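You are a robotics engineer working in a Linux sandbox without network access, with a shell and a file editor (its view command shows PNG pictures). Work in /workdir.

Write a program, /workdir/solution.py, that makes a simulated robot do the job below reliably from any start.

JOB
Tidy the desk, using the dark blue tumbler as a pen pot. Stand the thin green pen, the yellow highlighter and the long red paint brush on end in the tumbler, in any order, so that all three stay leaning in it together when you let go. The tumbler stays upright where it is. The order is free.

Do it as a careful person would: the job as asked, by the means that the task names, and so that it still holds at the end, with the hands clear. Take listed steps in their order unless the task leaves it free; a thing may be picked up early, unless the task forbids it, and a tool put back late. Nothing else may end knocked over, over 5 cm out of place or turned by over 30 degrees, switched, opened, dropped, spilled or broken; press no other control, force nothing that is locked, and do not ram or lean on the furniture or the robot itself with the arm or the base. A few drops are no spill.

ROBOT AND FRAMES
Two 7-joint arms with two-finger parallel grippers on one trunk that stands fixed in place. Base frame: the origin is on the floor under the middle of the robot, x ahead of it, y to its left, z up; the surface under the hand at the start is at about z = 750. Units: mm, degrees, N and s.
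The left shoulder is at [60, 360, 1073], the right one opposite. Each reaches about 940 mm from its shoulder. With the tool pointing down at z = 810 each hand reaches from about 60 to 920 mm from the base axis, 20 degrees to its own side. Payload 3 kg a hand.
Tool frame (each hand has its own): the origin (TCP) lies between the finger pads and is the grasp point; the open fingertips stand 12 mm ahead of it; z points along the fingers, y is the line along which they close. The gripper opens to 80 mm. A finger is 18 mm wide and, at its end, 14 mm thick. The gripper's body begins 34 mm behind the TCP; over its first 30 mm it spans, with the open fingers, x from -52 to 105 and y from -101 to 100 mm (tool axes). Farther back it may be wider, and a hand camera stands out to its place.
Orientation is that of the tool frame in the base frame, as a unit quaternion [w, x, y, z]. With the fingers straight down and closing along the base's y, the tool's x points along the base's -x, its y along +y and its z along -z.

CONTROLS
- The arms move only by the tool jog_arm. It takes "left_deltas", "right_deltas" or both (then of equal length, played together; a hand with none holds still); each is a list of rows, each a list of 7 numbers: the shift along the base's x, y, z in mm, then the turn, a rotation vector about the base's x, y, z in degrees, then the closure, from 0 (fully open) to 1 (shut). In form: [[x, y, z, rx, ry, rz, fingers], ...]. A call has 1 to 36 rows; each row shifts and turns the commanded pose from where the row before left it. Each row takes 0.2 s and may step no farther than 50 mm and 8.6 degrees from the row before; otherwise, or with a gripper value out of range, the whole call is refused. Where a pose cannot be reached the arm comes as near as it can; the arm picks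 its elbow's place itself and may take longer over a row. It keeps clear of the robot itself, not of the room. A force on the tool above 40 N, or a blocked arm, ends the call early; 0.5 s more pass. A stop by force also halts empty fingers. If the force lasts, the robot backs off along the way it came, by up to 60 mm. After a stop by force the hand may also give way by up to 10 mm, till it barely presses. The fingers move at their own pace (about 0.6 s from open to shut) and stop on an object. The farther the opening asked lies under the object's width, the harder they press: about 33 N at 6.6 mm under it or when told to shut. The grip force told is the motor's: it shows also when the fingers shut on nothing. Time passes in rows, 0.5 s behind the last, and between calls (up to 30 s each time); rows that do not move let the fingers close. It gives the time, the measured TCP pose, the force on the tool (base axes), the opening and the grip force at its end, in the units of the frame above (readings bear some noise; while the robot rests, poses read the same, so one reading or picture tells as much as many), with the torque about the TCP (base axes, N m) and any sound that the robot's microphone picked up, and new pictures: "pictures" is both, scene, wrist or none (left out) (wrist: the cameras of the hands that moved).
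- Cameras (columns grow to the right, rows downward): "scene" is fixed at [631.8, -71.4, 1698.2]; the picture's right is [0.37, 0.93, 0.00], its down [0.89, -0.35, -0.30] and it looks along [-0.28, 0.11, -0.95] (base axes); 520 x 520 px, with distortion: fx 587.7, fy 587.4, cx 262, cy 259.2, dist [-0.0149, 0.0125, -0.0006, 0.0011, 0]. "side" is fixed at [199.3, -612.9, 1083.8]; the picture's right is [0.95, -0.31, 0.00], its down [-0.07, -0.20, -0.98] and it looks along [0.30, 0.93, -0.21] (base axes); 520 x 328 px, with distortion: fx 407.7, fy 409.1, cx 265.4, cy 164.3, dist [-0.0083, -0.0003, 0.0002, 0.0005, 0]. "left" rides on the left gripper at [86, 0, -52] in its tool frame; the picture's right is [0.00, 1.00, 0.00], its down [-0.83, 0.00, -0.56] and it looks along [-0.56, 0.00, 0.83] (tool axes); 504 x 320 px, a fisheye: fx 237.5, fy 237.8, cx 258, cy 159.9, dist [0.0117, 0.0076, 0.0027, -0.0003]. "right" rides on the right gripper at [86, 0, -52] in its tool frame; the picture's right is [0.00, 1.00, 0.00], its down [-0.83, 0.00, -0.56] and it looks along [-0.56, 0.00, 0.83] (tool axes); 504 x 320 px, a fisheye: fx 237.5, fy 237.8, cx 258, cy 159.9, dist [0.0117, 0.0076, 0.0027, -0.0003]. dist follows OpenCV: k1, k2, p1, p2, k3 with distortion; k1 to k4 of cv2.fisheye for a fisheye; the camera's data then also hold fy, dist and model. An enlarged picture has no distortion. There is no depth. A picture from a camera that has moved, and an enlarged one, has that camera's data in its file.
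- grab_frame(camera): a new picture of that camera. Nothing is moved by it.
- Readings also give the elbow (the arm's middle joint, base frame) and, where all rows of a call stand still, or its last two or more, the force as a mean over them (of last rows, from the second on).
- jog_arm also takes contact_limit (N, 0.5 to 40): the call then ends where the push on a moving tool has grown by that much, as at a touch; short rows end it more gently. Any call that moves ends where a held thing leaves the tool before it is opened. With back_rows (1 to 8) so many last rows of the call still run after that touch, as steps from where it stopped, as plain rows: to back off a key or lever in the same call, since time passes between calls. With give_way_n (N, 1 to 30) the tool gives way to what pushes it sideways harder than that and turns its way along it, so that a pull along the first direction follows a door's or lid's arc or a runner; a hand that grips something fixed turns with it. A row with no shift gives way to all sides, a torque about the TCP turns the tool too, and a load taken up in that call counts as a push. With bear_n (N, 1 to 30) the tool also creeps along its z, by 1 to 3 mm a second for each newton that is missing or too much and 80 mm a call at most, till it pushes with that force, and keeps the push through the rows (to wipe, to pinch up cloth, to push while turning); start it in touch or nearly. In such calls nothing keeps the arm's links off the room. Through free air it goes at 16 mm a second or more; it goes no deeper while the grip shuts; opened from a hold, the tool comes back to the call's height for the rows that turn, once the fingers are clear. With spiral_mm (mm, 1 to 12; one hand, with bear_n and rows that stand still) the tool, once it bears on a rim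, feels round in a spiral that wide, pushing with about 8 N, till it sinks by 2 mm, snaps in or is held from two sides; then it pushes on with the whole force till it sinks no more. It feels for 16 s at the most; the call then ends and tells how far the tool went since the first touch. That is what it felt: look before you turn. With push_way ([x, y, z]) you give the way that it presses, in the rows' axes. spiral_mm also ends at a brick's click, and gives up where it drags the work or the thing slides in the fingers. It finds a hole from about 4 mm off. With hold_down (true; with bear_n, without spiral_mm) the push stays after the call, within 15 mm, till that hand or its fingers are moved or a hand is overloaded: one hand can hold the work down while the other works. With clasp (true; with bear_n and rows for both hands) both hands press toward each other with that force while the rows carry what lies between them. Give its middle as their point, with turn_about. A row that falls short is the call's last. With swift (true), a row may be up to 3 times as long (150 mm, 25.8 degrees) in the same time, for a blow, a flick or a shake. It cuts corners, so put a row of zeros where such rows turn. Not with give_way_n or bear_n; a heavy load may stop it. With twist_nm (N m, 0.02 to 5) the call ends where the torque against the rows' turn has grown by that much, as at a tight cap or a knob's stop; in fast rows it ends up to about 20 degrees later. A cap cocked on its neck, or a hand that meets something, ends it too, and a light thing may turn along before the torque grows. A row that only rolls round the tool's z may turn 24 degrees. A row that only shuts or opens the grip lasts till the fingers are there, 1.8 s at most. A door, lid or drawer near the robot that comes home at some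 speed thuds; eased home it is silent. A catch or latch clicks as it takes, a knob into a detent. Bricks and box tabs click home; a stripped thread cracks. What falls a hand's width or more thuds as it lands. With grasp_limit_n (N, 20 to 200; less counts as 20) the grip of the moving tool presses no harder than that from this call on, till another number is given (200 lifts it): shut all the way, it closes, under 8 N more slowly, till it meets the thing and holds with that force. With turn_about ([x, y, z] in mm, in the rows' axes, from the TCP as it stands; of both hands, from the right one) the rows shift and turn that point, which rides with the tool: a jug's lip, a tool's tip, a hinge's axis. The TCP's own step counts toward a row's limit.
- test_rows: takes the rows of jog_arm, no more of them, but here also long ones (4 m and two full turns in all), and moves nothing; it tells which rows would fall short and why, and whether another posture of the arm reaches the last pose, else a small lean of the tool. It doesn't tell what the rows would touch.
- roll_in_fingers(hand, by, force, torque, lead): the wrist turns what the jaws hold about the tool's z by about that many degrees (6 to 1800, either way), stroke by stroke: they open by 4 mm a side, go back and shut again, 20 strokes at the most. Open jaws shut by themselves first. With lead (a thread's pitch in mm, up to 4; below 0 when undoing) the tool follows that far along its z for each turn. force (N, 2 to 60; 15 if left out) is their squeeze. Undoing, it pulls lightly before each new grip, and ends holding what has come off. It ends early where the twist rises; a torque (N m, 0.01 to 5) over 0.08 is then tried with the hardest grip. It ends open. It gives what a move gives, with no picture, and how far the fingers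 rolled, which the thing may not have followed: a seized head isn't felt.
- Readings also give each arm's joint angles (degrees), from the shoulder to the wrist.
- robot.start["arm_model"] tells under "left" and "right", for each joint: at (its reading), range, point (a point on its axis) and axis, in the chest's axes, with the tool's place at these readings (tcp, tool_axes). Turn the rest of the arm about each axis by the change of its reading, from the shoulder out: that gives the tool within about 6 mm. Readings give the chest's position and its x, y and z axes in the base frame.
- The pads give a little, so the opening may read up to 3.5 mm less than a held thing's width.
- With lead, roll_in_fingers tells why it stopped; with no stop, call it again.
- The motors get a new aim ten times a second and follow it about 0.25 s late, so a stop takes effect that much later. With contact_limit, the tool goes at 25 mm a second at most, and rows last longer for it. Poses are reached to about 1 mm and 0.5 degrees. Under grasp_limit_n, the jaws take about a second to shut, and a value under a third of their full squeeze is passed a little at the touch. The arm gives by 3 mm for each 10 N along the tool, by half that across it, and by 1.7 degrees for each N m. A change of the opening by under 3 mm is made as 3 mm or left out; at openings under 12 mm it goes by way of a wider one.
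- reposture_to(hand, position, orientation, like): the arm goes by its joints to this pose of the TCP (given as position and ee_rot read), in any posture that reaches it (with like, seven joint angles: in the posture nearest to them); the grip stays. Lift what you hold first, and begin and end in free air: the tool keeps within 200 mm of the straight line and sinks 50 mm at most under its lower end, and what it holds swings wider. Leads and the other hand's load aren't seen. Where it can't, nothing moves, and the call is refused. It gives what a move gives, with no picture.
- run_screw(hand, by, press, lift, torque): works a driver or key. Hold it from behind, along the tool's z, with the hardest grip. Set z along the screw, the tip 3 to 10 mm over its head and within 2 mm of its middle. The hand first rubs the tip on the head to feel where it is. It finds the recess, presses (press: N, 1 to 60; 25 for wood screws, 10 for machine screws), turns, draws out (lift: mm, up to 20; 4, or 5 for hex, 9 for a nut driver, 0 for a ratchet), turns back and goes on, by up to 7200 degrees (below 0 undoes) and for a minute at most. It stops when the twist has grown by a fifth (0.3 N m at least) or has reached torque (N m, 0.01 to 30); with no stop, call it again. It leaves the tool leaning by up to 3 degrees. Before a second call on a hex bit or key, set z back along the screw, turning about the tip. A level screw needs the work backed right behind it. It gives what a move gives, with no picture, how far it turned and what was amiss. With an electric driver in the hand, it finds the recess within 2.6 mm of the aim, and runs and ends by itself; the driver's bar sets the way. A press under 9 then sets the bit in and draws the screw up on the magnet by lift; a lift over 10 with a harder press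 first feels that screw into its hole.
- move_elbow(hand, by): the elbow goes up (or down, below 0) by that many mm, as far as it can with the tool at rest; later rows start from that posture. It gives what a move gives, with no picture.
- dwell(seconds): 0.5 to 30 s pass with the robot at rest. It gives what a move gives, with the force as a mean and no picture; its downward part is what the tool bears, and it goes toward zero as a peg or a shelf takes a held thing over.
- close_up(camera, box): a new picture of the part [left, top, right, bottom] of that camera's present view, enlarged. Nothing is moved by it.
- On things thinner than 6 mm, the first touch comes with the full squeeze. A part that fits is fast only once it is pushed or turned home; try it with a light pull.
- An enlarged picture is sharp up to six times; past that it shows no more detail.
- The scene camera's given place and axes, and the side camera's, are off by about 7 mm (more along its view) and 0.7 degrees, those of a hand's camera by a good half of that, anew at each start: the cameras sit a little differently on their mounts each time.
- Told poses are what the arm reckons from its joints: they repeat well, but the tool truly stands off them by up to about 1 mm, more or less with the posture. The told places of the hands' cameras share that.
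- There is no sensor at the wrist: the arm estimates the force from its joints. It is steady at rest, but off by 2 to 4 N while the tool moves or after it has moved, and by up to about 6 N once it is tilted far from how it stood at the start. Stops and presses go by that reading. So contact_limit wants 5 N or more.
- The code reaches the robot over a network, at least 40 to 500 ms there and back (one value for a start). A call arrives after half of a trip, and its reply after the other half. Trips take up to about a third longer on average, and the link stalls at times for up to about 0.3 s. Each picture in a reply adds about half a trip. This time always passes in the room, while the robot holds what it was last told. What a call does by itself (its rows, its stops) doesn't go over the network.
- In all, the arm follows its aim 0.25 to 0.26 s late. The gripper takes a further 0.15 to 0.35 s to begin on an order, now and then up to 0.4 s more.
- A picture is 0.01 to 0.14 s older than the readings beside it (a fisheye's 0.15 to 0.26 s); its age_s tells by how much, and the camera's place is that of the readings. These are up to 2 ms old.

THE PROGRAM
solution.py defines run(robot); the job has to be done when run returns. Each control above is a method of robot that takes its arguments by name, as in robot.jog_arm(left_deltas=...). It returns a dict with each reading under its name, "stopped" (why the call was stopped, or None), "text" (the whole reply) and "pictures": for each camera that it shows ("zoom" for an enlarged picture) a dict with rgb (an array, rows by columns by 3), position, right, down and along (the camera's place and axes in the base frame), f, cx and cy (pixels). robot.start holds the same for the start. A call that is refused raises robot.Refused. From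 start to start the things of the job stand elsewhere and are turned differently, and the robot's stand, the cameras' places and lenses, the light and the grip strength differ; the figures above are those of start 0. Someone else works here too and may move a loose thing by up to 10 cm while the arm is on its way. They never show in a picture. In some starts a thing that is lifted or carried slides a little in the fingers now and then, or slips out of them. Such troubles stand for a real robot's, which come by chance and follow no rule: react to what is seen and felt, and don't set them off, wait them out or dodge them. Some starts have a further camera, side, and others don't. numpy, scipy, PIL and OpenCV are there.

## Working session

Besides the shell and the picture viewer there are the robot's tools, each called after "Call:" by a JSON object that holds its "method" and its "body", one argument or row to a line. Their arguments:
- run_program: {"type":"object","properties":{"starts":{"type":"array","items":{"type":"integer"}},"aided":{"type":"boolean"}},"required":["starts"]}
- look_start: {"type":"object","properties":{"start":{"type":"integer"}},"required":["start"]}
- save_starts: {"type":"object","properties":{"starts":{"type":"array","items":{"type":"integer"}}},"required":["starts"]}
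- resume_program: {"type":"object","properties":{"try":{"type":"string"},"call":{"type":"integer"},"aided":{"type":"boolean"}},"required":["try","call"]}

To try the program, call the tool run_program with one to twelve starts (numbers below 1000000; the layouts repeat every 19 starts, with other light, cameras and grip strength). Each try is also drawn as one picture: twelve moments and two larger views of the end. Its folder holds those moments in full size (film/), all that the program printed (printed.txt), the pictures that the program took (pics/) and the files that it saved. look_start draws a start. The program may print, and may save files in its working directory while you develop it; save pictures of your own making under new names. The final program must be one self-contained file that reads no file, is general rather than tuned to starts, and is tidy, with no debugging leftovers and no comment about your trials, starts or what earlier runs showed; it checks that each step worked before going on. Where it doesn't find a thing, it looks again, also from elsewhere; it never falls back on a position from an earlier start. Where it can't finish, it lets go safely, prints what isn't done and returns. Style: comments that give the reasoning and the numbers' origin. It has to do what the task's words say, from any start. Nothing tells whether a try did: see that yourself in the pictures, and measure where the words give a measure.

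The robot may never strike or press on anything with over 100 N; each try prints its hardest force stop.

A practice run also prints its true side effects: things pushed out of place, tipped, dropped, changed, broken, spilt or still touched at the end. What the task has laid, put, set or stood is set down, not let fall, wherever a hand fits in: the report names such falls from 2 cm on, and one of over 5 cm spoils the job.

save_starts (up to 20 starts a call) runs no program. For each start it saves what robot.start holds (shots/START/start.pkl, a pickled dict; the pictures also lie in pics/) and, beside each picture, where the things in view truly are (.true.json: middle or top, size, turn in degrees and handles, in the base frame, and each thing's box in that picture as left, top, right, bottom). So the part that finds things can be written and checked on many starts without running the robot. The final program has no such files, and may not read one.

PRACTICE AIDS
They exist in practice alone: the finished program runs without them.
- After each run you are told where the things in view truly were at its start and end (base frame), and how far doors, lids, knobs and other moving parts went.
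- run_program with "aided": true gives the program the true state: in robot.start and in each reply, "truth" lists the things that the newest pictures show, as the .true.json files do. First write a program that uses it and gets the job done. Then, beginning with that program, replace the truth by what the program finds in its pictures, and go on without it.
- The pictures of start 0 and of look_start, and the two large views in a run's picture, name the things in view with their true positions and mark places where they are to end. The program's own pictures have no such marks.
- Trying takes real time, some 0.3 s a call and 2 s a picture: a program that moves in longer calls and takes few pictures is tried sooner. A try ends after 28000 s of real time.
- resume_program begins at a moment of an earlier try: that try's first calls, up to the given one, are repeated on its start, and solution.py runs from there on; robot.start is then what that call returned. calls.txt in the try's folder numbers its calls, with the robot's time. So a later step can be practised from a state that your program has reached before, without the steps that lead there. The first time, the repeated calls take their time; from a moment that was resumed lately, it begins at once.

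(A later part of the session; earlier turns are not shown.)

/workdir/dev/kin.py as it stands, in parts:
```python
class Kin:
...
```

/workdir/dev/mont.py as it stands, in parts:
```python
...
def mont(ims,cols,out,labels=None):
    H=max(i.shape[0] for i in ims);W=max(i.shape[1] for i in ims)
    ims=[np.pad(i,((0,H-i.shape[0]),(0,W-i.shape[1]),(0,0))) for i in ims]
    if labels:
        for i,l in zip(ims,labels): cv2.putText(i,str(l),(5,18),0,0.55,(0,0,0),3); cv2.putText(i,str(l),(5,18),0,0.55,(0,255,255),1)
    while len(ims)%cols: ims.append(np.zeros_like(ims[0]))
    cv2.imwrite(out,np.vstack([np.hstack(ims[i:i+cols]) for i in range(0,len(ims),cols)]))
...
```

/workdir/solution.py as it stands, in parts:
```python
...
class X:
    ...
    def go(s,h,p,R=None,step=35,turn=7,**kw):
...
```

```bash
cd /workdir; cat > dev/a4.py <<'E'
import sys; sys.path.insert(0,'/workdir/dev')
from base import *; from cam import *; from mont import mont
exec(open('/workdir/dev/kin.py').read())
def spheres(k,side):
    S,E,W=k.pt[0],k.pt[3],k.pt[4]
    up=W-k.pt[2]; fore=k.ax[4]*np.sign(k.ax[4]@(W-E)); lat=k.ax[5]
    out=[(2,S+f*(E-S),r) for f,r in((0,100),(.35,75),(.7,75),(1,100))]
    out+=[(4,W-b*fore+l*lat,r) for b,l,r in((384,0,65),(300,0,65),(220,15,70),(150,80,45),(75,90,45),(0,85,55),(0,0,62))]
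    T=lambda v:k.tcp+k.R0@v
    out+=[(5,T(np.array([0,0,z])),r) for z,r in((-245,55),(-195,55))]
    out+=[(6,T(np.array(v)),r) for v,r in(([0,0,-135],48),([45,-45*side,-130],28),([62,-62*side,-130],24))]
    return out
ims=[]
for s,cam in((1,'scene'),(16,'scene'),(4,'side'),(1,'side'),(5,'scene'),(9,'scene'),(5,'side'),(10,'side')):
    st=pickle.load(open(f'/workdir/shots/{s}/start.pkl','rb')); c=Cam(st['pictures'][cam]); im=cv2.resize(c.rgb[:,:,::-1],None,fx=1,fy=1)
    for h in('left','right'):
        k=Kin(st,h)
        for j,p,r in spheres(k,1 if h=='right' else -1):
            d=(p-c.o)@c.R[:,2]
            if d<150: continue
            uv=c.px(p)
            if abs(uv).max()<2000: cv2.circle(im,tuple(int(v) for v in uv),int(r*c.K[0,0]/d),{2:(255,0,0),4:(0,200,0),5:(0,0,255),6:(255,0,255)}[j],1)
    ims.append(im)
mont([ims[i] for i in(0,1,4,5,2,3,6,7)],4,'/workdir/m.png')
E
python3 dev/a4.py
```

```text
(no output)
```

View /workdir/m.png

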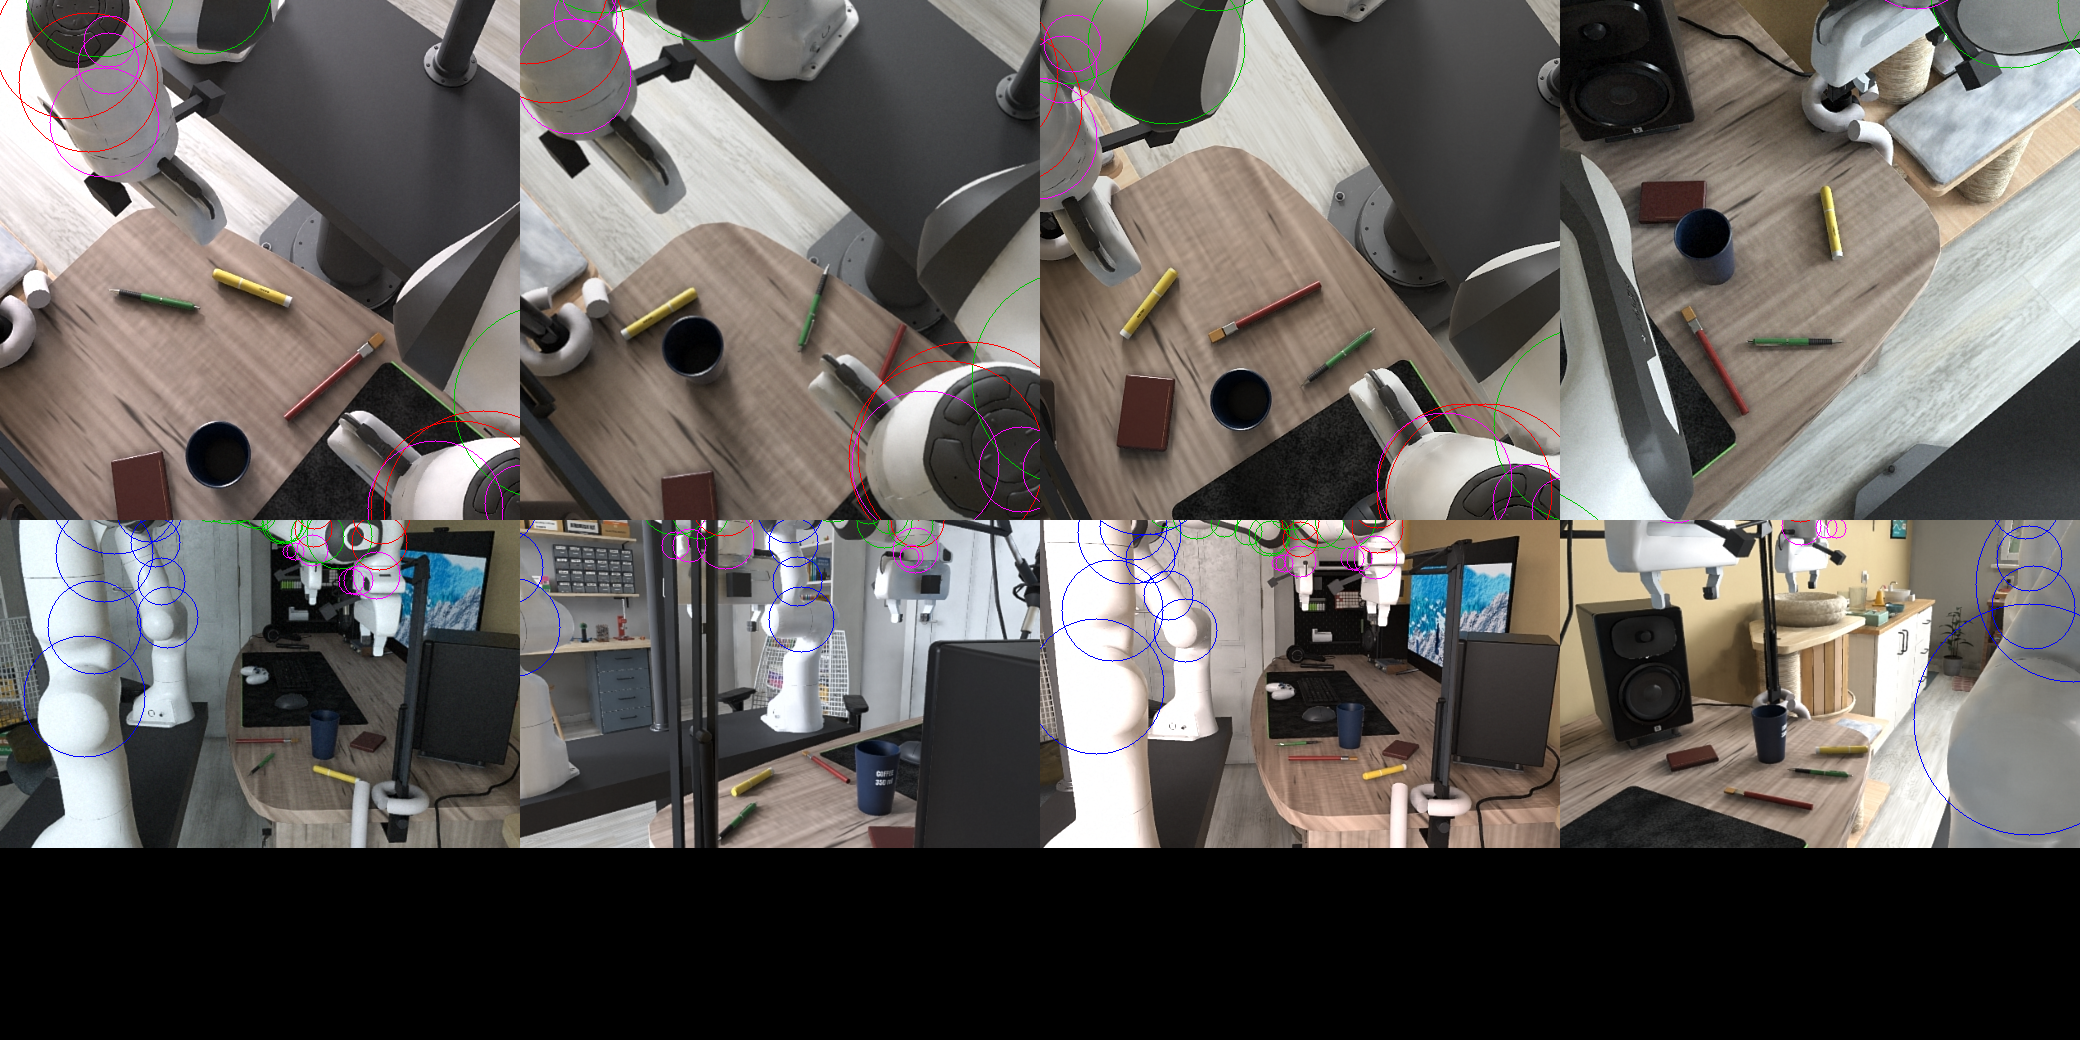

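```bash
cd /workdir; cat > dev/p1.py <<'E'
"""Stand a pen, a highlighter and a paint brush on end in a tumbler.

Each of the three (a "rod" below) is pinched near one end with the hand leaning back along it, so that a
turn of the wrist stands it up with the hand still above it. It is then lowered along a free line into the
tumbler until its foot touches the floor, and let go. One arm works at a time. The other waits at its home
pose, from where its camera watches the tumbler and how the rod sits in the fingers.

Units are mm, degrees and N. A pose is (x, y, z, yaw, roll, pitch): the TCP, and turns about z, x and y of a
hand that points straight down with its camera toward the robot. Yaw is not wrapped, so it also tells which
way round the wrist is wound.
"""
import itertools
from collections import namedtuple

import cv2
import numpy as np
from scipy.optimize import least_squares, minimize
from scipy.spatial.transform import Rotation

# ---------------------------------------------------------------- sizes of the things and of the robot

DESK = 750.0                     # the desk's top, as the robot's description gives it
WORK_AREA = (230, 800, -330, 400)  # x and y range searched: the end of the desk that both arms reach

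# The tumbler is a cone, 115 high, 80 across at the rim and 62 at the base; its floor lies 7 above the desk.
RIM, FLOOR = DESK + 115, DESK + 7
RIM_RADIUS, BASE_RADIUS, WALL = 40.0, 31.0, 3.0

# A rod runs from its tail to its head (the highlighter's white end, the pen's point, the brush's bristles).
# `paint` is the stretch in the rod's own colour, measured from the tail. `holds` lists the ways to hold it:
# (head down?, distance from the foot to the pinch, cost). The pinch has to stay at or above the rim, 108 over
# the floor, and should leave some length beyond it. A brush is kept bristles up unless nothing else works.
Kind = namedtuple("Kind", "name length radius paint holds")
HIGHLIGHTER = Kind("highlighter", 122, 8.5, (0, 114), ((True, 106, 0), (False, 106, 0), (True, 111, 4), (False, 111, 4)))
PEN = Kind("pen", 142, 5.0, (8, 92), ((True, 120, 0), (False, 118, 0)))
BRUSH = Kind("paint brush", 183, 6.0, (0, 141), ((False, 132, 0), (False, 150, 6), (True, 150, 60)))
KINDS = (HIGHLIGHTER, PEN, BRUSH)  # shortest first: the fingers then stay above what is already in the tumbler

UP = np.array([0.0, 0.0, 1.0])
HAND_DOWN = np.diag([-1.0, 1.0, -1.0])
FULL_OPENING = 80.0

# Home: high beside the work area, short of the microphone boom, the camera looking across the desk.
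HOME = {"left": np.array([385.0, 370, 1075, -66, 0, -10]), "right": np.array([385.0, -270, 1075, 66, 0, -10])}


class Trouble(Exception):
    """A step did not work; the message says what was seen or felt."""


# ---------------------------------------------------------------- geometry

def unit(v):
    return v / np.linalg.norm(v, axis=-1, keepdims=True)


def grid(*values):
    """All combinations of the values, one in each row."""
    return np.array(list(itertools.product(*values)), float)


def ring(radius, count):
    angle = np.linspace(0, 2 * np.pi, count, endpoint=False)
    return radius * np.c_[np.cos(angle), np.sin(angle)]


def at_height(xy, z):
    xy = np.asarray(xy, float)
    return np.concatenate([xy, np.broadcast_to(z, xy.shape[:-1])[..., None]], axis=-1)


def tool_axes(pose):
    return Rotation.from_euler("ZXY", np.asarray(pose)[..., 3:], degrees=True).as_matrix() @ HAND_DOWN


def from_tool(poses, points):
    """Where points of the tool frame lie at each of the poses: an array of poses by points by 3."""
    poses = np.atleast_2d(poses)
    return poses[:, None, :3] + np.einsum("nab,mb->nma", tool_axes(poses), points)


def to_tool(pose, points):
    return (points - pose[:3]) @ tool_axes(pose)


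def shifted(pose, shift):
    moved = np.array(pose, float)
    moved[..., :3] += shift
    return moved


def steps(waypoints, mm=28.0, degrees=6.0):
    """The poses after the first waypoint, in steps well within a row's limits (50 mm, 8.6 degrees)."""
    poses = []
    for a, b in zip(waypoints, waypoints[1:]):
        turn = np.hypot(np.abs(b - a)[3:5].sum(), b[5] - a[5])
        count = int(np.ceil(max(np.linalg.norm(b[:3] - a[:3]) / mm, turn / degrees, 1)))
        poses.extend(np.linspace(a, b, count + 1)[1:])
    return np.array(poses)


def segment_distance(points, a, b):
    along = b - a
    share = np.clip((points - a) @ along / max(along @ along, 1e-9), 0, 1)
    return np.linalg.norm(points - a - share[..., None] * along, axis=-1)


def balls_at(centres, radius):
    """Rows of (x, y, z, radius): everything that moves is modelled as such balls."""
    centres = np.asarray(centres, float)
    return np.concatenate([centres, np.full(centres.shape[:-1] + (1,), float(radius))], axis=-1)


def hand_balls(opening):
    """The hand in its tool frame, as measured in pictures; fine at the fingers, which enter the tumbler."""
    gap = opening / 2
    pads = balls_at(grid((-6.5, 6.5), (gap + 3, gap + 11.5), (9, 1.5, -6)), 3)
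    flare = balls_at([(x, gap + y, z) for x in (-5.5, 5.5) for y, z in ((13, -14), (18, -22), (21, -30))], 5)
    finger = np.vstack([pads, flare])
    return np.vstack([
        finger, finger * (1, -1, 1, 1),
        balls_at(grid((-13, 13), np.linspace(-93, 93, 14), (-43,)), 9),      # the body's front edges
        balls_at(grid((0,), np.linspace(-80, 80, 7), (-62, -94)), 25),       # the body
        balls_at(grid((-44,), (-9, 9), (-56, -67, -78)), 9),                 # the block on its back
        balls_at([(95, 0, -68)], 23),                                        # the camera
        balls_at([(72, 0, -78), (55, 0, -86), (38, 0, -92)], 11),            # its stalk
        balls_at([(0, 0, -135)], 50),                                        # the last link
        balls_at([(45, 45, -130), (45, -45, -130), (62, 62, -130), (62, -62, -130)], 28),  # its handle, either side
    ])


class Rod(namedtuple("Rod", "kind foot top")):
    """A rod's axis. On the desk `foot` is its tail; in the hand (tool frame) it is the end that goes down."""

    @property
    def middle(self):
        return (self.foot + self.top) / 2

    @property
    def way(self):
        return unit(self.top - self.foot)

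    def balls(self):
        inset = self.kind.radius * self.way
        return balls_at(np.linspace(self.foot + inset, self.top - inset, 16), self.kind.radius)


class World:
    """What a moving arm has to keep clear of, as last seen."""

    def __init__(self):
        self.tumbler = None   # (x, y) of its axis
        self.lying = {}       # kind: Rod on the desk
        self.standing = {}    # kind: Rod in the tumbler
        self.fixtures = []    # capsules (end, end, radius) round the boom and its neighbours
        self.clutter = []     # capsules round other things on the desk

    def gap(self, balls, without=None, hollow=False):
        """Least distance from each set of balls (..., n, 4) to the things; the desk's top is not counted."""
        centres = balls[..., :3]
        rods = [r for r in (*self.lying.values(), *self.standing.values()) if r.kind is not without]
        capsules = self.fixtures + self.clutter + [(r.foot + r.kind.radius * r.way, r.top - r.kind.radius / 2 * r.way,
                                                    r.kind.radius) for r in rods]
        distance = capsule_distance(balls, capsules)
        if self.tumbler is not None:
            section = np.stack([np.linalg.norm(centres[..., :2] - self.tumbler, axis=-1), centres[..., 2]], axis=-1)
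            rim = np.array([RIM_RADIUS - WALL / 2, RIM - WALL / 2])
            shell = segment_distance(section, np.array([BASE_RADIUS - WALL / 2, DESK]), rim) - WALL / 2
            if not hollow:
                shell = np.where(section[..., 0] < rim[0], section[..., 1] - RIM, shell)
            distance = np.minimum(distance, shell)
        return (distance - balls[..., 3]).min(axis=-1)


def capsule_distance(balls, capsules, reach=60.0):
    """Distance from the balls' centres to the nearest capsule; those far from all the balls are skipped."""
    centres = balls[..., :3]
    flat = centres.reshape(-1, 3)
    margin = balls[..., 3].max() + reach
    low, high = flat.min(axis=0) - margin, flat.max(axis=0) + margin
    distance = np.full(centres.shape[:-1], margin)
    for a, b, radius in capsules:
        if (np.minimum(a, b) - radius < high).all() and (np.maximum(a, b) + radius > low).all():
            distance = np.minimum(distance, segment_distance(centres, a, b) - radius)
    return distance


def fixtures_round(post):
    """Capsules round the microphone boom and the furniture by it, from the found foot of its post."""
    parts = (
        ((0, 0, 0), (0, 25, 505), 32),           # the post
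        ((0, 25, 505), (0, 556, 490), 40),       # the boom, across the desk
        ((0, 580, 480), (0, 740, 370), 95),      # the microphone in its mount
        ((0, 5, -15), (0, 5, -15), 72),          # the sock knotted round the post
        ((-75, 25, 28), (-95, -25, 5), 22),      # its end, over the desk's edge
        ((238, 261, 0), (238, 261, 260), 148),   # the speaker
        ((330, 450, 250), (330, 1100, 250), 150),  # the monitor
        ((190, -290, 0), (190, -290, 330), 240),   # the cat tree beside the desk
    )
    origin = at_height(post, DESK)
    return [(origin + a, origin + b, radius) for a, b, radius in parts]


# ---------------------------------------------------------------- an arm

class Arm:
    """One arm: its readings, a model of its joints, and its moves."""

    def __init__(self, robot, side):
        self.robot, self.side = robot, side
        model = robot.start["arm_model"][side]
        chest, origin = np.array(robot.start["chest axes"], float).T, np.array(robot.start["chest position"], float)
        self.zero, self.limits = np.radians(model["at"]), np.radians(model["range"])
        self.points = np.array(model["point"]) @ chest.T + origin
        self.axes = unit(np.array(model["axis"]) @ chest.T)
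        self.tcp, self.tool = chest @ model["tcp"] + origin, chest @ np.array(model["tool_axes"]).T
        self.cross = np.array([np.cross(np.eye(3), axis) for axis in self.axes])
        self.pose = np.zeros(6)
        self.closure = 0.0
        self.read(robot.start)

    def read(self, reply):
        w, x, y, z = reply[f"{self.side}_ee_rot"]
        turn = Rotation.from_quat([x, y, z, w]) * Rotation.from_matrix(HAND_DOWN)
        yaw, roll, pitch = turn.as_euler("ZXY", degrees=True)
        yaw += 360 * round((self.pose[3] - yaw) / 360)
        self.pose = np.array([*reply[f"{self.side}_position"], yaw, roll, pitch])
        self.joints = np.radians(reply[f"{self.side}_joint angles"])
        self.opening = reply[f"{self.side}_opening"]
        self.force = np.array(reply[f"{self.side}_force"], float)

    def chain(self, joints):
        """Each joint's point and axis, the TCP and the tool's axes at these joint angles."""
        change = (joints - self.zero)[:, None, None]
        turns = np.eye(3) + np.sin(change) * self.cross + (1 - np.cos(change)) * self.cross @ self.cross
        turn, shift, points, axes = np.eye(3), np.zeros(3), [], []
        for point, axis, own in zip(self.points, self.axes, turns):
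            points.append(turn @ point + shift)
            axes.append(turn @ axis)
            turn = turn @ own
            shift = points[-1] - turn @ point
        return np.array(points), np.array(axes), turn @ self.tcp + shift, turn @ self.tool

    def follow(self, joints, poses):
        """The joint angles along the poses, or None if a joint nears its end or the arm a dead point.

        jog_arm moves the joints as little as it can, so least-norm steps foretell its postures."""
        track = []
        for pose, wanted in zip(poses, tool_axes(poses)):
            before = joints
            for _ in range(2):
                points, axes, tcp, tool = self.chain(joints)
                error = np.r_[(pose[:3] - tcp) / 1000, cv2.Rodrigues(wanted @ tool.T)[0][:, 0]]
                jacobian = np.c_[np.cross(axes, tcp - points) / 1000, axes].T
                joints = joints + jacobian.T @ np.linalg.solve(jacobian @ jacobian.T + 1e-6 * np.eye(6), error)
            room = np.minimum(joints - self.limits[:, 0], self.limits[:, 1] - joints)
            room_before = np.minimum(before - self.limits[:, 0], self.limits[:, 1] - before)
            if (room < np.minimum(np.radians(5), room_before - 0.01)).any() or np.abs(joints - before).max() > np.radians(18):
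                return None
            track.append(joints)
        return np.array(track)

    def link_balls(self, joints):
        """Forearm and wrist. The elbow stays near the shoulder, where there is nothing to hit."""
        points, axes, tcp, tool = self.chain(joints)
        wrist, across = points[4], axes[5]
        back = axes[4] * np.sign(axes[4] @ (points[3] - wrist))
        forearm = [(*(wrist + b * back + side * across), r) for b, side, r in (
            (330, 0, 70), (230, 0, 80), (150, 60, 62), (150, -60, 62), (70, 75, 58), (70, -75, 58), (0, 75, 60),
            (0, -75, 60), (0, 0, 65))]
        head = [(*(tcp + z * tool[:, 2] + side * across), 56) for z, side in ((-245, 0), (-200, 25), (-200, -25))]
        return np.array(forearm + head)

    def column(self):
        """A capsule round the arm's base and shoulder."""
        return at_height(self.points[0, :2], DESK), self.points[0], 115

    def capsules(self):
        """The whole arm as it stands, as an obstacle for the other one."""
        points, _, tcp, tool = self.chain(self.joints)
        body = tcp - 65 * tool[:, 2]
        return [self.column(), (points[0], points[3], 100), (points[3], points[4], 130),
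                (tcp - 110 * tool[:, 2], tcp - 230 * tool[:, 2], 95),
                (body - 65 * tool[:, 1], body + 65 * tool[:, 1], 80), (body, body + 95 * tool[:, 0], 30)]

    def rows(self, poses):
        path = np.vstack([self.pose, poses])
        axes = tool_axes(path)
        turns = Rotation.from_matrix(axes[1:] @ axes[:-1].transpose(0, 2, 1)).as_rotvec(degrees=True)
        return np.c_[np.diff(path[:, :3], axis=0), turns, np.full(len(poses), self.closure)].tolist()

    def jog(self, poses, **options):
        """Run through the poses; gives the reason if the move was stopped."""
        for first in range(0, len(poses), 36):
            part = poses[first:first + 36]
            reply = self.robot.jog_arm(**{f"{self.side}_deltas": self.rows(part)}, **options)
            self.pose[3] = (self.pose[3] + part[-1, 3]) / 2 if reply["stopped"] else part[-1, 3]
            self.read(reply)
            if reply["stopped"]:
                return reply["stopped"]
        return None

    def move(self, *waypoints, **pace):
        """Go through the waypoints in free air and make sure of having arrived."""
        stopped = self.jog(steps([self.pose, *waypoints], **pace))
        if stopped:
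            raise Trouble(stopped)
        miss = np.abs(self.pose - waypoints[-1])
        if miss[:3].max() > 5 or miss[3:].max() > 3:
            raise Trouble(f"the {self.side} hand fell short of its aim")

    def set_jaws(self, opening):
        self.closure = 1 - opening / FULL_OPENING
        self.jog(self.pose[None])
E
cat > dev/rec.py <<'E'


# ======== development only: record all replies
import pickle as _pk, time as _tm
class _Rec:
    def __init__(s,r): s._r=r; s.start=r.start; s.Refused=r.Refused; s.log=[('start',{},r.start)]; s.truth={t['name']:t for t in r.start.get('truth',[])}; s.t=0
    def __getattr__(s,n):
        f=getattr(s._r,n)
        def g(**k):
            rep=f(**k); s.log.append((n,k,rep)); s.t=rep.get('time_s',s.t)
            for t in rep.get('truth',[]): s.truth[t['name']]=t
            if rep.get('stopped'): print(f'   [{len(s.log)-1} t={s.t}] {n}:',rep['stopped'])
            for l in rep['text'].split('\n'):
                if 'sound' in l or 'heard' in l: print(f'   [{len(s.log)-1} t={s.t}]',l)
            return rep
        return g
_run=run
def run(robot):
    r=_Rec(robot); t=_tm.process_time()
    try: _run(r)
    finally:
        print('cpu',round(_tm.process_time()-t,1))
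        for n,k,rep in r.log:
            for p in rep.get('pictures',{}).values(): p['rgb']=cv2.imencode('.png',p['rgb'])[1] if p['rgb'].ndim==3 else p['rgb']
        _pk.dump(r.log,open('log.pkl','wb'))
E
cat > dev/e3.py <<'E'
SURVEY={'right':[(400,-110,1010,0,0,5),(430,-20,1000,150,0,25),(420,-60,1000,90,0,-15)],
        'left':[(400,210,1010,0,0,5),(430,120,1000,-150,0,25),(420,160,1000,-90,0,-15)]}
def run(robot):
    A={h:Arm(robot,h) for h in('left','right')}
    for h,a in A.items():
        p=a.pose.copy(); p[0]=min(p[0],HOME[h][0]); a.move(p,HOME[h]); print(h,np.degrees(a.joints).round())
    for h,a in A.items():
        robot.grab_frame(camera=h); robot.close_up(camera=h,box=[128,30,388,290])
    robot.grab_frame(camera='scene')
    for h,a in A.items():
        for p in SURVEY[h]:
            p=np.array(p,float); tr=a.follow(a.joints,steps([a.pose,p]))
            if tr is None: print('no way',p); continue
            a.move(p); print(h,np.degrees(tr[-1]).round(),np.degrees(a.joints).round()); robot.grab_frame(camera=h)
        robot.grab_frame(camera='left' if h=='right' else 'right')
        a.move(HOME[h]); print(h,np.degrees(a.joints).round())
E
cat dev/p1.py dev/e3.py dev/rec.py > solution.py
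cat > dev/a5.py <<'E'
import pickle,sys
exec(open('/workdir/dev/p1.py').read()); exec(open('/workdir/dev/e3.py').read())
class R: pass
for s in range(19):
    r=R(); r.start=pickle.load(open(f'/workdir/shots/{s}/start.pkl','rb'))
    for h in('left','right'):
        a=Arm(r,h); p=a.pose.copy(); p[0]=min(p[0],HOME[h][0]); q=a.joints; cur=a.pose; out=[]
        for w in [p,HOME[h]]+[np.array(x,float) for x in SURVEY[h]]+[HOME[h]]:
            t=a.follow(q,steps([cur,w]))
            if t is None: out.append(None); continue
            q=t[-1]; cur=w; out.append(np.degrees(q).round().astype(int).tolist())
        print(s,h,out[1:])
E
python3 dev/a5.py | head -20
```

```text
0 left [[17, -47, -22, 158, -7, 63, -62], [13, -24, 10, 152, 7, 57, 18], [29, -16, 10, 150, -33, 41, -88], [30, -21, -4, 154, 18, 42, -78], [6, -45, -12, 158, 1, 62, -69]]
0 right [[32, -45, -19, 158, -7, 59, -45], [28, -15, 8, 144, 6, 55, 31], [38, -4, 11, 136, -33, 47, -79], [35, -11, 3, 146, 20, 38, -68], [16, -43, -4, 158, 6, 59, -56]]
1 left [[17, -47, -22, 158, -8, 63, -62], [13, -24, 10, 152, 7, 57, 18], [29, -16, 10, 150, -33, 41, -88], [30, -21, -4, 154, 18, 42, -78], [6, -45, -12, 158, 1, 62, -69]]
1 right [[35, -46, -22, 158, -9, 59, -43], [32, -15, 4, 144, 5, 55, 32], [42, -4, 6, 136, -34, 47, -78], [39, -11, -2, 146, 19, 38, -67], [19, -43, -7, 158, 4, 58, -54]]
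2 left [[11, -45, -16, 158, -3, 62, -66], [5, -25, 18, 152, 11, 57, 15], [22, -16, 17, 150, -30, 40, -90], [23, -21, 3, 154, 22, 42, -80], [1, -44, -7, 158, 5, 62, -73]]
2 right [[35, -46, -21, 158, -9, 59, -43], [31, -15, 4, 144, 5, 55, 32], [42, -4, 7, 136, -34, 47, -78], [39, -11, -1, 146, 19, 38, -67], [19, -43, -7, 158, 4, 58, -54]]
3 left [[20, -48, -24, 158, -10, 63, -60], [16, -24, 7, 152, 6, 57, 19], [32, -16, 6, 150, -34, 41, -87], [33, -21, -8, 154, 16, 41, -76], [9, -45, -14, 158, -1, 62, -67]]
3 right [[28, -44, -16, 158, -4, 59, -48], [23, -15, 12, 144, 7, 56, 30], [33, -4, 15, 136, -33, 47, -79], [30, -12, 7, 145, 21, 39, -69], [13, -43, -1, 158, 9, 59, -58]]
4 left [[17, -47, -22, 158, -8, 63, -62], [13, -24, 10, 152, 7, 57, 18], [29, -16, 10, 150, -33, 41, -87], [30, -21, -4, 154, 18, 42, -78], [6, -45, -12, 158, 1, 62, -69]]
4 right [[28, -44, -16, 158, -4, 59, -48], [23, -15, 12, 144, 7, 55, 30], [33, -4, 15, 136, -33, 47, -79], [31, -12, 7, 145, 21, 39, -69], [13, -43, -1, 158, 8, 59, -58]]
5 left [[18, -47, -22, 158, -8, 63, -61], [13, -24, 10, 152, 7, 57, 18], [30, -16, 9, 150, -33, 41, -87], [30, -21, -5, 154, 18, 42, -77], [7, -45, -12, 158, 1, 62, -69]]
5 right [[34, -46, -21, 158, -8, 59, -44], [30, -15, 5, 144, 5, 55, 32], [40, -4, 8, 136, -33, 47, -78], [37, -11, 0, 146, 19, 38, -67], [18, -43, -6, 158, 4, 59, -55]]
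6 left [[17, -47, -22, 158, -8, 63, -62], [13, -24, 10, 152, 7, 57, 18], [29, -16, 10, 150, -33, 41, -88], [30, -21, -4, 154, 18, 42, -78], [6, -45, -12, 158, 1, 62, -69]]
6 right [[30, -45, -17, 158, -5, 59, -47], [25, -15, 11, 144, 7, 55, 31], [35, -4, 14, 136, -33, 47, -79], [32, -11, 5, 145, 21, 39, -68], [14, -43, -2, 158, 8, 59, -57]]
7 left [[17, -47, -21, 158, -7, 63, -62], [12, -24, 11, 152, 7, 57, 18], [28, -16, 10, 150, -32, 41, -88], [29, -21, -4, 154, 18, 42, -78], [6, -45, -11, 158, 2, 62, -69]]
7 right [[34, -46, -21, 158, -9, 59, -44], [31, -15, 5, 144, 5, 55, 32], [41, -4, 7, 136, -34, 47, -78], [38, -11, -1, 146, 19, 38, -67], [19, -43, -6, 158, 4, 59, -54]]
8 left [[24, -49, -28, 158, -14, 64, -56], [22, -24, 1, 152, 3, 57, 21], [38, -15, 0, 150, -36, 42, -85], [38, -21, -13, 154, 14, 41, -74], [13, -46, -18, 158, -4, 62, -65]]
8 right [[24, -44, -12, 158, 0, 58, -51], [17, -16, 18, 144, 9, 56, 29], [27, -4, 21, 136, -32, 47, -79], [25, -12, 12, 145, 23, 39, -70], [9, -43, 3, 158, 12, 59, -61]]
9 left [[17, -47, -22, 158, -7, 63, -62], [13, -24, 10, 152, 7, 57, 18], [29, -16, 10, 150, -33, 41, -87], [30, -21, -4, 154, 18, 42, -78], [6, -45, -12, 158, 1, 62, -69]]
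9 right [[32, -45, -19, 158, -7, 59, -45], [28, -15, 7, 144, 6, 55, 32], [39, -4, 10, 136, -33, 47, -79], [36, -11, 2, 146, 20, 38, -67], [17, -43, -5, 158, 6, 59, -55]]
```

Call:
{"method": "run_program", "body": {
  "starts": [0,1,2,3,4,5,6,7,8,9,10,11],
  "aided": true
}}

```text
start 0: the program ran to its end; ended at 42 s after 23 calls; force stops 0; side effects: none; picture: runs/004_start0/film.png
truly, at the start (base frame, mm): pen middle [409.0, -28.0, 755.0], turned -72.0 degrees; travel tumbler middle [638.0, 39.0, 808.0], turned -101.0 degrees; highlighter middle [455.0, 135.0, 758.0], turned -7.0 degrees; paint brush middle [422.0, 180.0, 756.0], turned 0.0 degrees; lower boom arm middle [700.0, -156.0, 1029.0], turned to -0.0 degrees (shut -25.0, open 20.0); microphone middle [700.0, 547.0, 1174.0], turned to -0.0 degrees (shut -35.0, open 35.0); boom swivel middle [700.0, -165.0, 806.0], turned to -0.0 degrees (shut -20.0, open 75.0); upper boom arm middle [698.0, 132.0, 1251.0], turned to -0.0 degrees (shut -20.0, open 45.0); knotted sock middle [699.0, -161.0, 780.0]; knotted sock middle [613.0, -177.0, 696.0]; mouse wheel middle [545.0, 466.0, 784.0], turned to 0.0 degrees (shut 0.0, open 360.0); computer mouse middle [515.0, 462.0, 773.0], turned -82.0 degrees; studio speaker middle [938.0, 95.0, 930.0], turned -115.0 degrees
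truly, at the end (base frame, mm): pen middle [409.0, -28.0, 755.0], turned -72.0 degrees; travel tumbler middle [638.0, 39.0, 808.0], turned -101.0 degrees; highlighter middle [455.0, 135.0, 758.0], turned -7.0 degrees; paint brush middle [422.0, 180.0, 756.0], turned 0.0 degrees; lower boom arm middle [700.0, -156.0, 1029.0], turned to -0.0 degrees (shut -25.0, open 20.0); computer mouse middle [515.0, 462.0, 773.0], turned -82.0 degrees; microphone middle [700.0, 547.0, 1174.0], turned to -0.0 degrees (shut -35.0, open 35.0); black keyboard mute key middle [500.0, 622.0, 774.0], slid to -0.0 (shut 0.0, open 4.0); black keyboard number pad enter key middle [519.0, 622.0, 774.0], slid to -0.0 (shut 0.0, open 4.0); black keyboard number pad dot key middle [500.0, 641.0, 774.0], slid to -0.0 (shut 0.0, open 4.0); black keyboard calc key middle [538.0, 623.0, 774.0], slid to -0.0 (shut 0.0, open 4.0); black keyboard number pad three key middle [519.0, 641.0, 774.0], slid to -0.0 (shut 0.0, open 4.0); boom swivel middle [700.0, -165.0, 806.0], turned to -0.0 degrees (shut -20.0, open 75.0); black keyboard plus key middle [557.0, 623.0, 774.0], slid to -0.0 (shut 0.0, open 4.0); upper boom arm middle [698.0, 132.0, 1251.0], turned to -0.0 degrees (shut -20.0, open 45.0); black keyboard number pad zero key middle [499.0, 660.0, 774.0], slid to -0.0 (shut 0.0, open 4.0)
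truly, parts that move: lower boom arm turns from -25 (shut) to 20 (open) degrees: -0 at the start, -0 to -0 on the way, -0 at the end; microphone turns from -35 (shut) to 35 (open) degrees: -0 at the start, -0 to -0 on the way, -0 at the end; boom swivel turns from -20 (shut) to 75 (open) degrees: -0 at the start, -0 to -0 on the way, -0 at the end; upper boom arm turns from -20 (shut) to 45 (open) degrees: -0 at the start, -0 to -0 on the way, -0 at the end; mouse wheel turns from 0 (shut) to 360 (open) degrees: 0 at the start, 0 to 0 on the way, 0 at the end; black keyboard mute key slides from 0 (shut) to 4 (open) mm: -0 at the start, -0 to -0 on the way, -0 at the end; black keyboard number pad enter key slides from 0 (shut) to 4 (open) mm: -0 at the start, -0 to -0 on the way, -0 at the end; black keyboard number pad dot key slides from 0 (shut) to 4 (open) mm: -0 at the start, -0 to -0 on the way, -0 at the end
left [ 17. -47. -22. 158.  -7.  62. -62.]
right [ 31. -45. -18. 158.  -6.  58. -46.]
left [ 12. -24.  11. 152.   7.  57.  18.] [ 12. -24.  10. 152.   7.  57.  18.]
left [ 29. -16.  10. 150. -32.  41. -88.] [ 28. -16.  10. 150. -33.  41. -87.]
left [ 29. -21.  -4. 154.  18.  42. -78.] [ 29. -20.  -4. 154.  19.  42. -78.]
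left [  6. -44. -12. 158.   2.  62. -69.]
right [ 26. -15.   9. 144.   6.  55.  31.] [ 27. -15.   8. 144.   6.  56.  31.]
right [ 37.  -4.  11. 136. -33.  47. -79.] [ 36.  -4.  13. 136. -33.  47. -79.]
right [ 33. -11.   4. 145.  21.  39. -68.] [ 33. -12.   5. 145.  21.  38. -68.]
right [ 16. -43.  -4. 158.   6.  59. -56.]
cpu 0.2

start 1: the program ran to its end; ended at 40 s after 23 calls; force stops 0; side effects: none; picture: runs/004_start1/film.png
truly, at the start (base frame, mm): pen middle [459.0, -73.0, 755.0], turned -59.0 degrees; travel tumbler middle [554.0, 163.0, 808.0], turned 71.0 degrees; highlighter middle [350.0, 24.0, 758.0], turned -69.0 degrees; paint brush middle [367.0, 200.0, 756.0], turned 172.0 degrees; microphone middle [650.0, 497.0, 1174.0], turned to -0.0 degrees (shut -35.0, open 35.0); lower boom arm middle [650.0, -206.0, 1029.0], turned to -0.0 degrees (shut -25.0, open 20.0); upper boom arm middle [648.0, 82.0, 1251.0], turned to -0.0 degrees (shut -20.0, open 45.0); computer mouse middle [465.0, 412.0, 773.0], turned -82.0 degrees; black keyboard mute key middle [450.0, 572.0, 774.0], slid to -0.0 (shut 0.0, open 4.0); black keyboard number pad enter key middle [469.0, 572.0, 774.0], slid to -0.0 (shut 0.0, open 4.0); black keyboard calc key middle [488.0, 573.0, 774.0], slid to -0.0 (shut 0.0, open 4.0); black keyboard plus key middle [507.0, 573.0, 774.0], slid to -0.0 (shut 0.0, open 4.0); black keyboard number pad minus key middle [526.0, 574.0, 774.0], slid to -0.0 (shut 0.0, open 4.0); black keyboard rec key middle [545.0, 574.0, 774.0], slid to -0.0 (shut 0.0, open 4.0); black keyboard number pad dot key middle [449.0, 591.0, 774.0], slid to -0.0 (shut 0.0, open 4.0); black keyboard number pad three key middle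 [468.0, 591.0, 774.0], slid to -0.0 (shut 0.0, open 4.0)
truly, at the end (base frame, mm): pen middle [459.0, -73.0, 755.0], turned -59.0 degrees; travel tumbler middle [554.0, 163.0, 808.0], turned 71.0 degrees; highlighter middle [350.0, 24.0, 758.0], turned -69.0 degrees; paint brush middle [367.0, 200.0, 756.0], turned 172.0 degrees; lower boom arm middle [650.0, -206.0, 1029.0], turned to -0.0 degrees (shut -25.0, open 20.0); microphone middle [650.0, 497.0, 1174.0], turned to -0.0 degrees (shut -35.0, open 35.0); computer mouse middle [465.0, 412.0, 773.0], turned -82.0 degrees; black keyboard mute key middle [450.0, 572.0, 774.0], slid to -0.0 (shut 0.0, open 4.0); black keyboard number pad enter key middle [469.0, 572.0, 774.0], slid to -0.0 (shut 0.0, open 4.0); black keyboard calc key middle [488.0, 573.0, 774.0], slid to -0.0 (shut 0.0, open 4.0); black keyboard number pad dot key middle [449.0, 591.0, 774.0], slid to -0.0 (shut 0.0, open 4.0); boom swivel middle [650.0, -215.0, 806.0], turned to -0.0 degrees (shut -20.0, open 75.0); black keyboard number pad three key middle [468.0, 591.0, 774.0], slid to -0.0 (shut 0.0, open 4.0); black keyboard plus key middle [507.0, 573.0, 774.0], slid to -0.0 (shut 0.0, open 4.0); black keyboard number pad six key middle [487.0, 592.0, 774.0], slid to -0.0 (shut 0.0, open 4.0); black keyboard number pad minus key middle [526.0, 574.0, 774.0], slid to -0.0 (shut 0.0, open 4.0)
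truly, parts that move: microphone turns from -35 (shut) to 35 (open) degrees: -0 at the start, -0 to -0 on the way, -0 at the end; lower boom arm turns from -25 (shut) to 20 (open) degrees: -0 at the start, -0 to -0 on the way, -0 at the end; upper boom arm turns from -20 (shut) to 45 (open) degrees: -0 at the start, -0 to -0 on the way, -0 at the end; black keyboard mute key slides from 0 (shut) to 4 (open) mm: -0 at the start, -0 to -0 on the way, -0 at the end; black keyboard number pad enter key slides from 0 (shut) to 4 (open) mm: -0 at the start, -0 to -0 on the way, -0 at the end; black keyboard calc key slides from 0 (shut) to 4 (open) mm: -0 at the start, -0 to -0 on the way, -0 at the end; black keyboard plus key slides from 0 (shut) to 4 (open) mm: -0 at the start, -0 to -0 on the way, -0 at the end; black keyboard number pad minus key slides from 0 (shut) to 4 (open) mm: -0 at the start, -0 to -0 on the way, -0 at the end
left [ 17. -47. -22. 158.  -8.  63. -62.]
right [ 34. -46. -21. 158.  -9.  59. -44.]
left [ 13. -24.  10. 152.   7.  57.  18.] [ 12. -24.  10. 152.   7.  56.  17.]
left [ 29. -16.  10. 150. -32.  41. -88.] [ 28. -16.  10. 150. -33.  40. -87.]
left [ 29. -21.  -4. 154.  18.  42. -78.] [ 29. -21.  -4. 154.  19.  42. -78.]
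left [  6. -45. -11. 158.   1.  62. -69.]
right [ 31. -15.   4. 144.   5.  55.  32.] [ 31. -15.   4. 144.   5.  56.  33.]
right [ 41.  -4.   7. 136. -34.  47. -78.] [ 40.  -4.   9. 136. -34.  48. -78.]
right [ 36. -11.   1. 146.  20.  38. -67.] [ 36. -11.   2. 146.  20.  38. -67.]
right [ 19. -43.  -7. 158.   4.  58. -54.]
cpu 0.2

start 2: the program ran to its end; ended at 43 s after 23 calls; force stops 0; side effects: none; picture: runs/004_start2/film.png
truly, at the start (base frame, mm): pen middle [340.0, 67.0, 755.0], turned 106.0 degrees; travel tumbler middle [512.0, -5.0, 808.0], turned -138.0 degrees; highlighter middle [519.0, 131.0, 758.0], turned -56.0 degrees; paint brush middle [445.0, 253.0, 756.0], turned 9.0 degrees; lower boom arm middle [650.0, -156.0, 1029.0], turned to -0.0 degrees (shut -25.0, open 20.0); microphone middle [650.0, 547.0, 1174.0], turned to -0.0 degrees (shut -35.0, open 35.0); upper boom arm middle [648.0, 132.0, 1251.0], turned to -0.0 degrees (shut -20.0, open 45.0); boom swivel middle [650.0, -165.0, 806.0], turned to -0.0 degrees (shut -20.0, open 75.0); mouse wheel middle [495.0, 466.0, 784.0], turned to 0.0 degrees (shut 0.0, open 360.0); knotted sock middle [649.0, -161.0, 780.0]; computer mouse middle [465.0, 462.0, 773.0], turned -82.0 degrees; studio speaker middle [888.0, 95.0, 930.0], turned -115.0 degrees; black keyboard plus key middle [507.0, 623.0, 774.0], slid to -0.0 (shut 0.0, open 4.0); black keyboard calc key middle [488.0, 623.0, 774.0], slid to -0.0 (shut 0.0, open 4.0); black keyboard number pad minus key middle [526.0, 624.0, 774.0], slid to -0.0 (shut 0.0, open 4.0); black keyboard number pad enter key middle [469.0, 622.0, 774.0], slid to -0.0 (shut 0.0, open 4.0)
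truly, at the end (base frame, mm): pen middle [340.0, 67.0, 755.0], turned 106.0 degrees; travel tumbler middle [512.0, -5.0, 808.0], turned -138.0 degrees; highlighter middle [519.0, 131.0, 758.0], turned -56.0 degrees; paint brush middle [445.0, 253.0, 756.0], turned 9.0 degrees; lower boom arm middle [650.0, -156.0, 1029.0], turned to -0.0 degrees (shut -25.0, open 20.0); mouse wheel middle [495.0, 466.0, 784.0], turned to 0.0 degrees (shut 0.0, open 360.0); computer mouse middle [465.0, 462.0, 773.0], turned -82.0 degrees; microphone middle [650.0, 547.0, 1174.0], turned to -0.0 degrees (shut -35.0, open 35.0); boom swivel middle [650.0, -165.0, 806.0], turned to -0.0 degrees (shut -20.0, open 75.0); upper boom arm middle [648.0, 132.0, 1251.0], turned to -0.0 degrees (shut -20.0, open 45.0); black keyboard mute key middle [450.0, 622.0, 774.0], slid to -0.0 (shut 0.0, open 4.0); black keyboard number pad enter key middle [469.0, 622.0, 774.0], slid to -0.0 (shut 0.0, open 4.0); black keyboard calc key middle [488.0, 623.0, 774.0], slid to -0.0 (shut 0.0, open 4.0); black keyboard number pad dot key middle [450.0, 641.0, 774.0], slid to -0.0 (shut 0.0, open 4.0); black keyboard plus key middle [507.0, 623.0, 774.0], slid to -0.0 (shut 0.0, open 4.0); black keyboard number pad three key middle [469.0, 641.0, 774.0], slid to -0.0 (shut 0.0, open 4.0)
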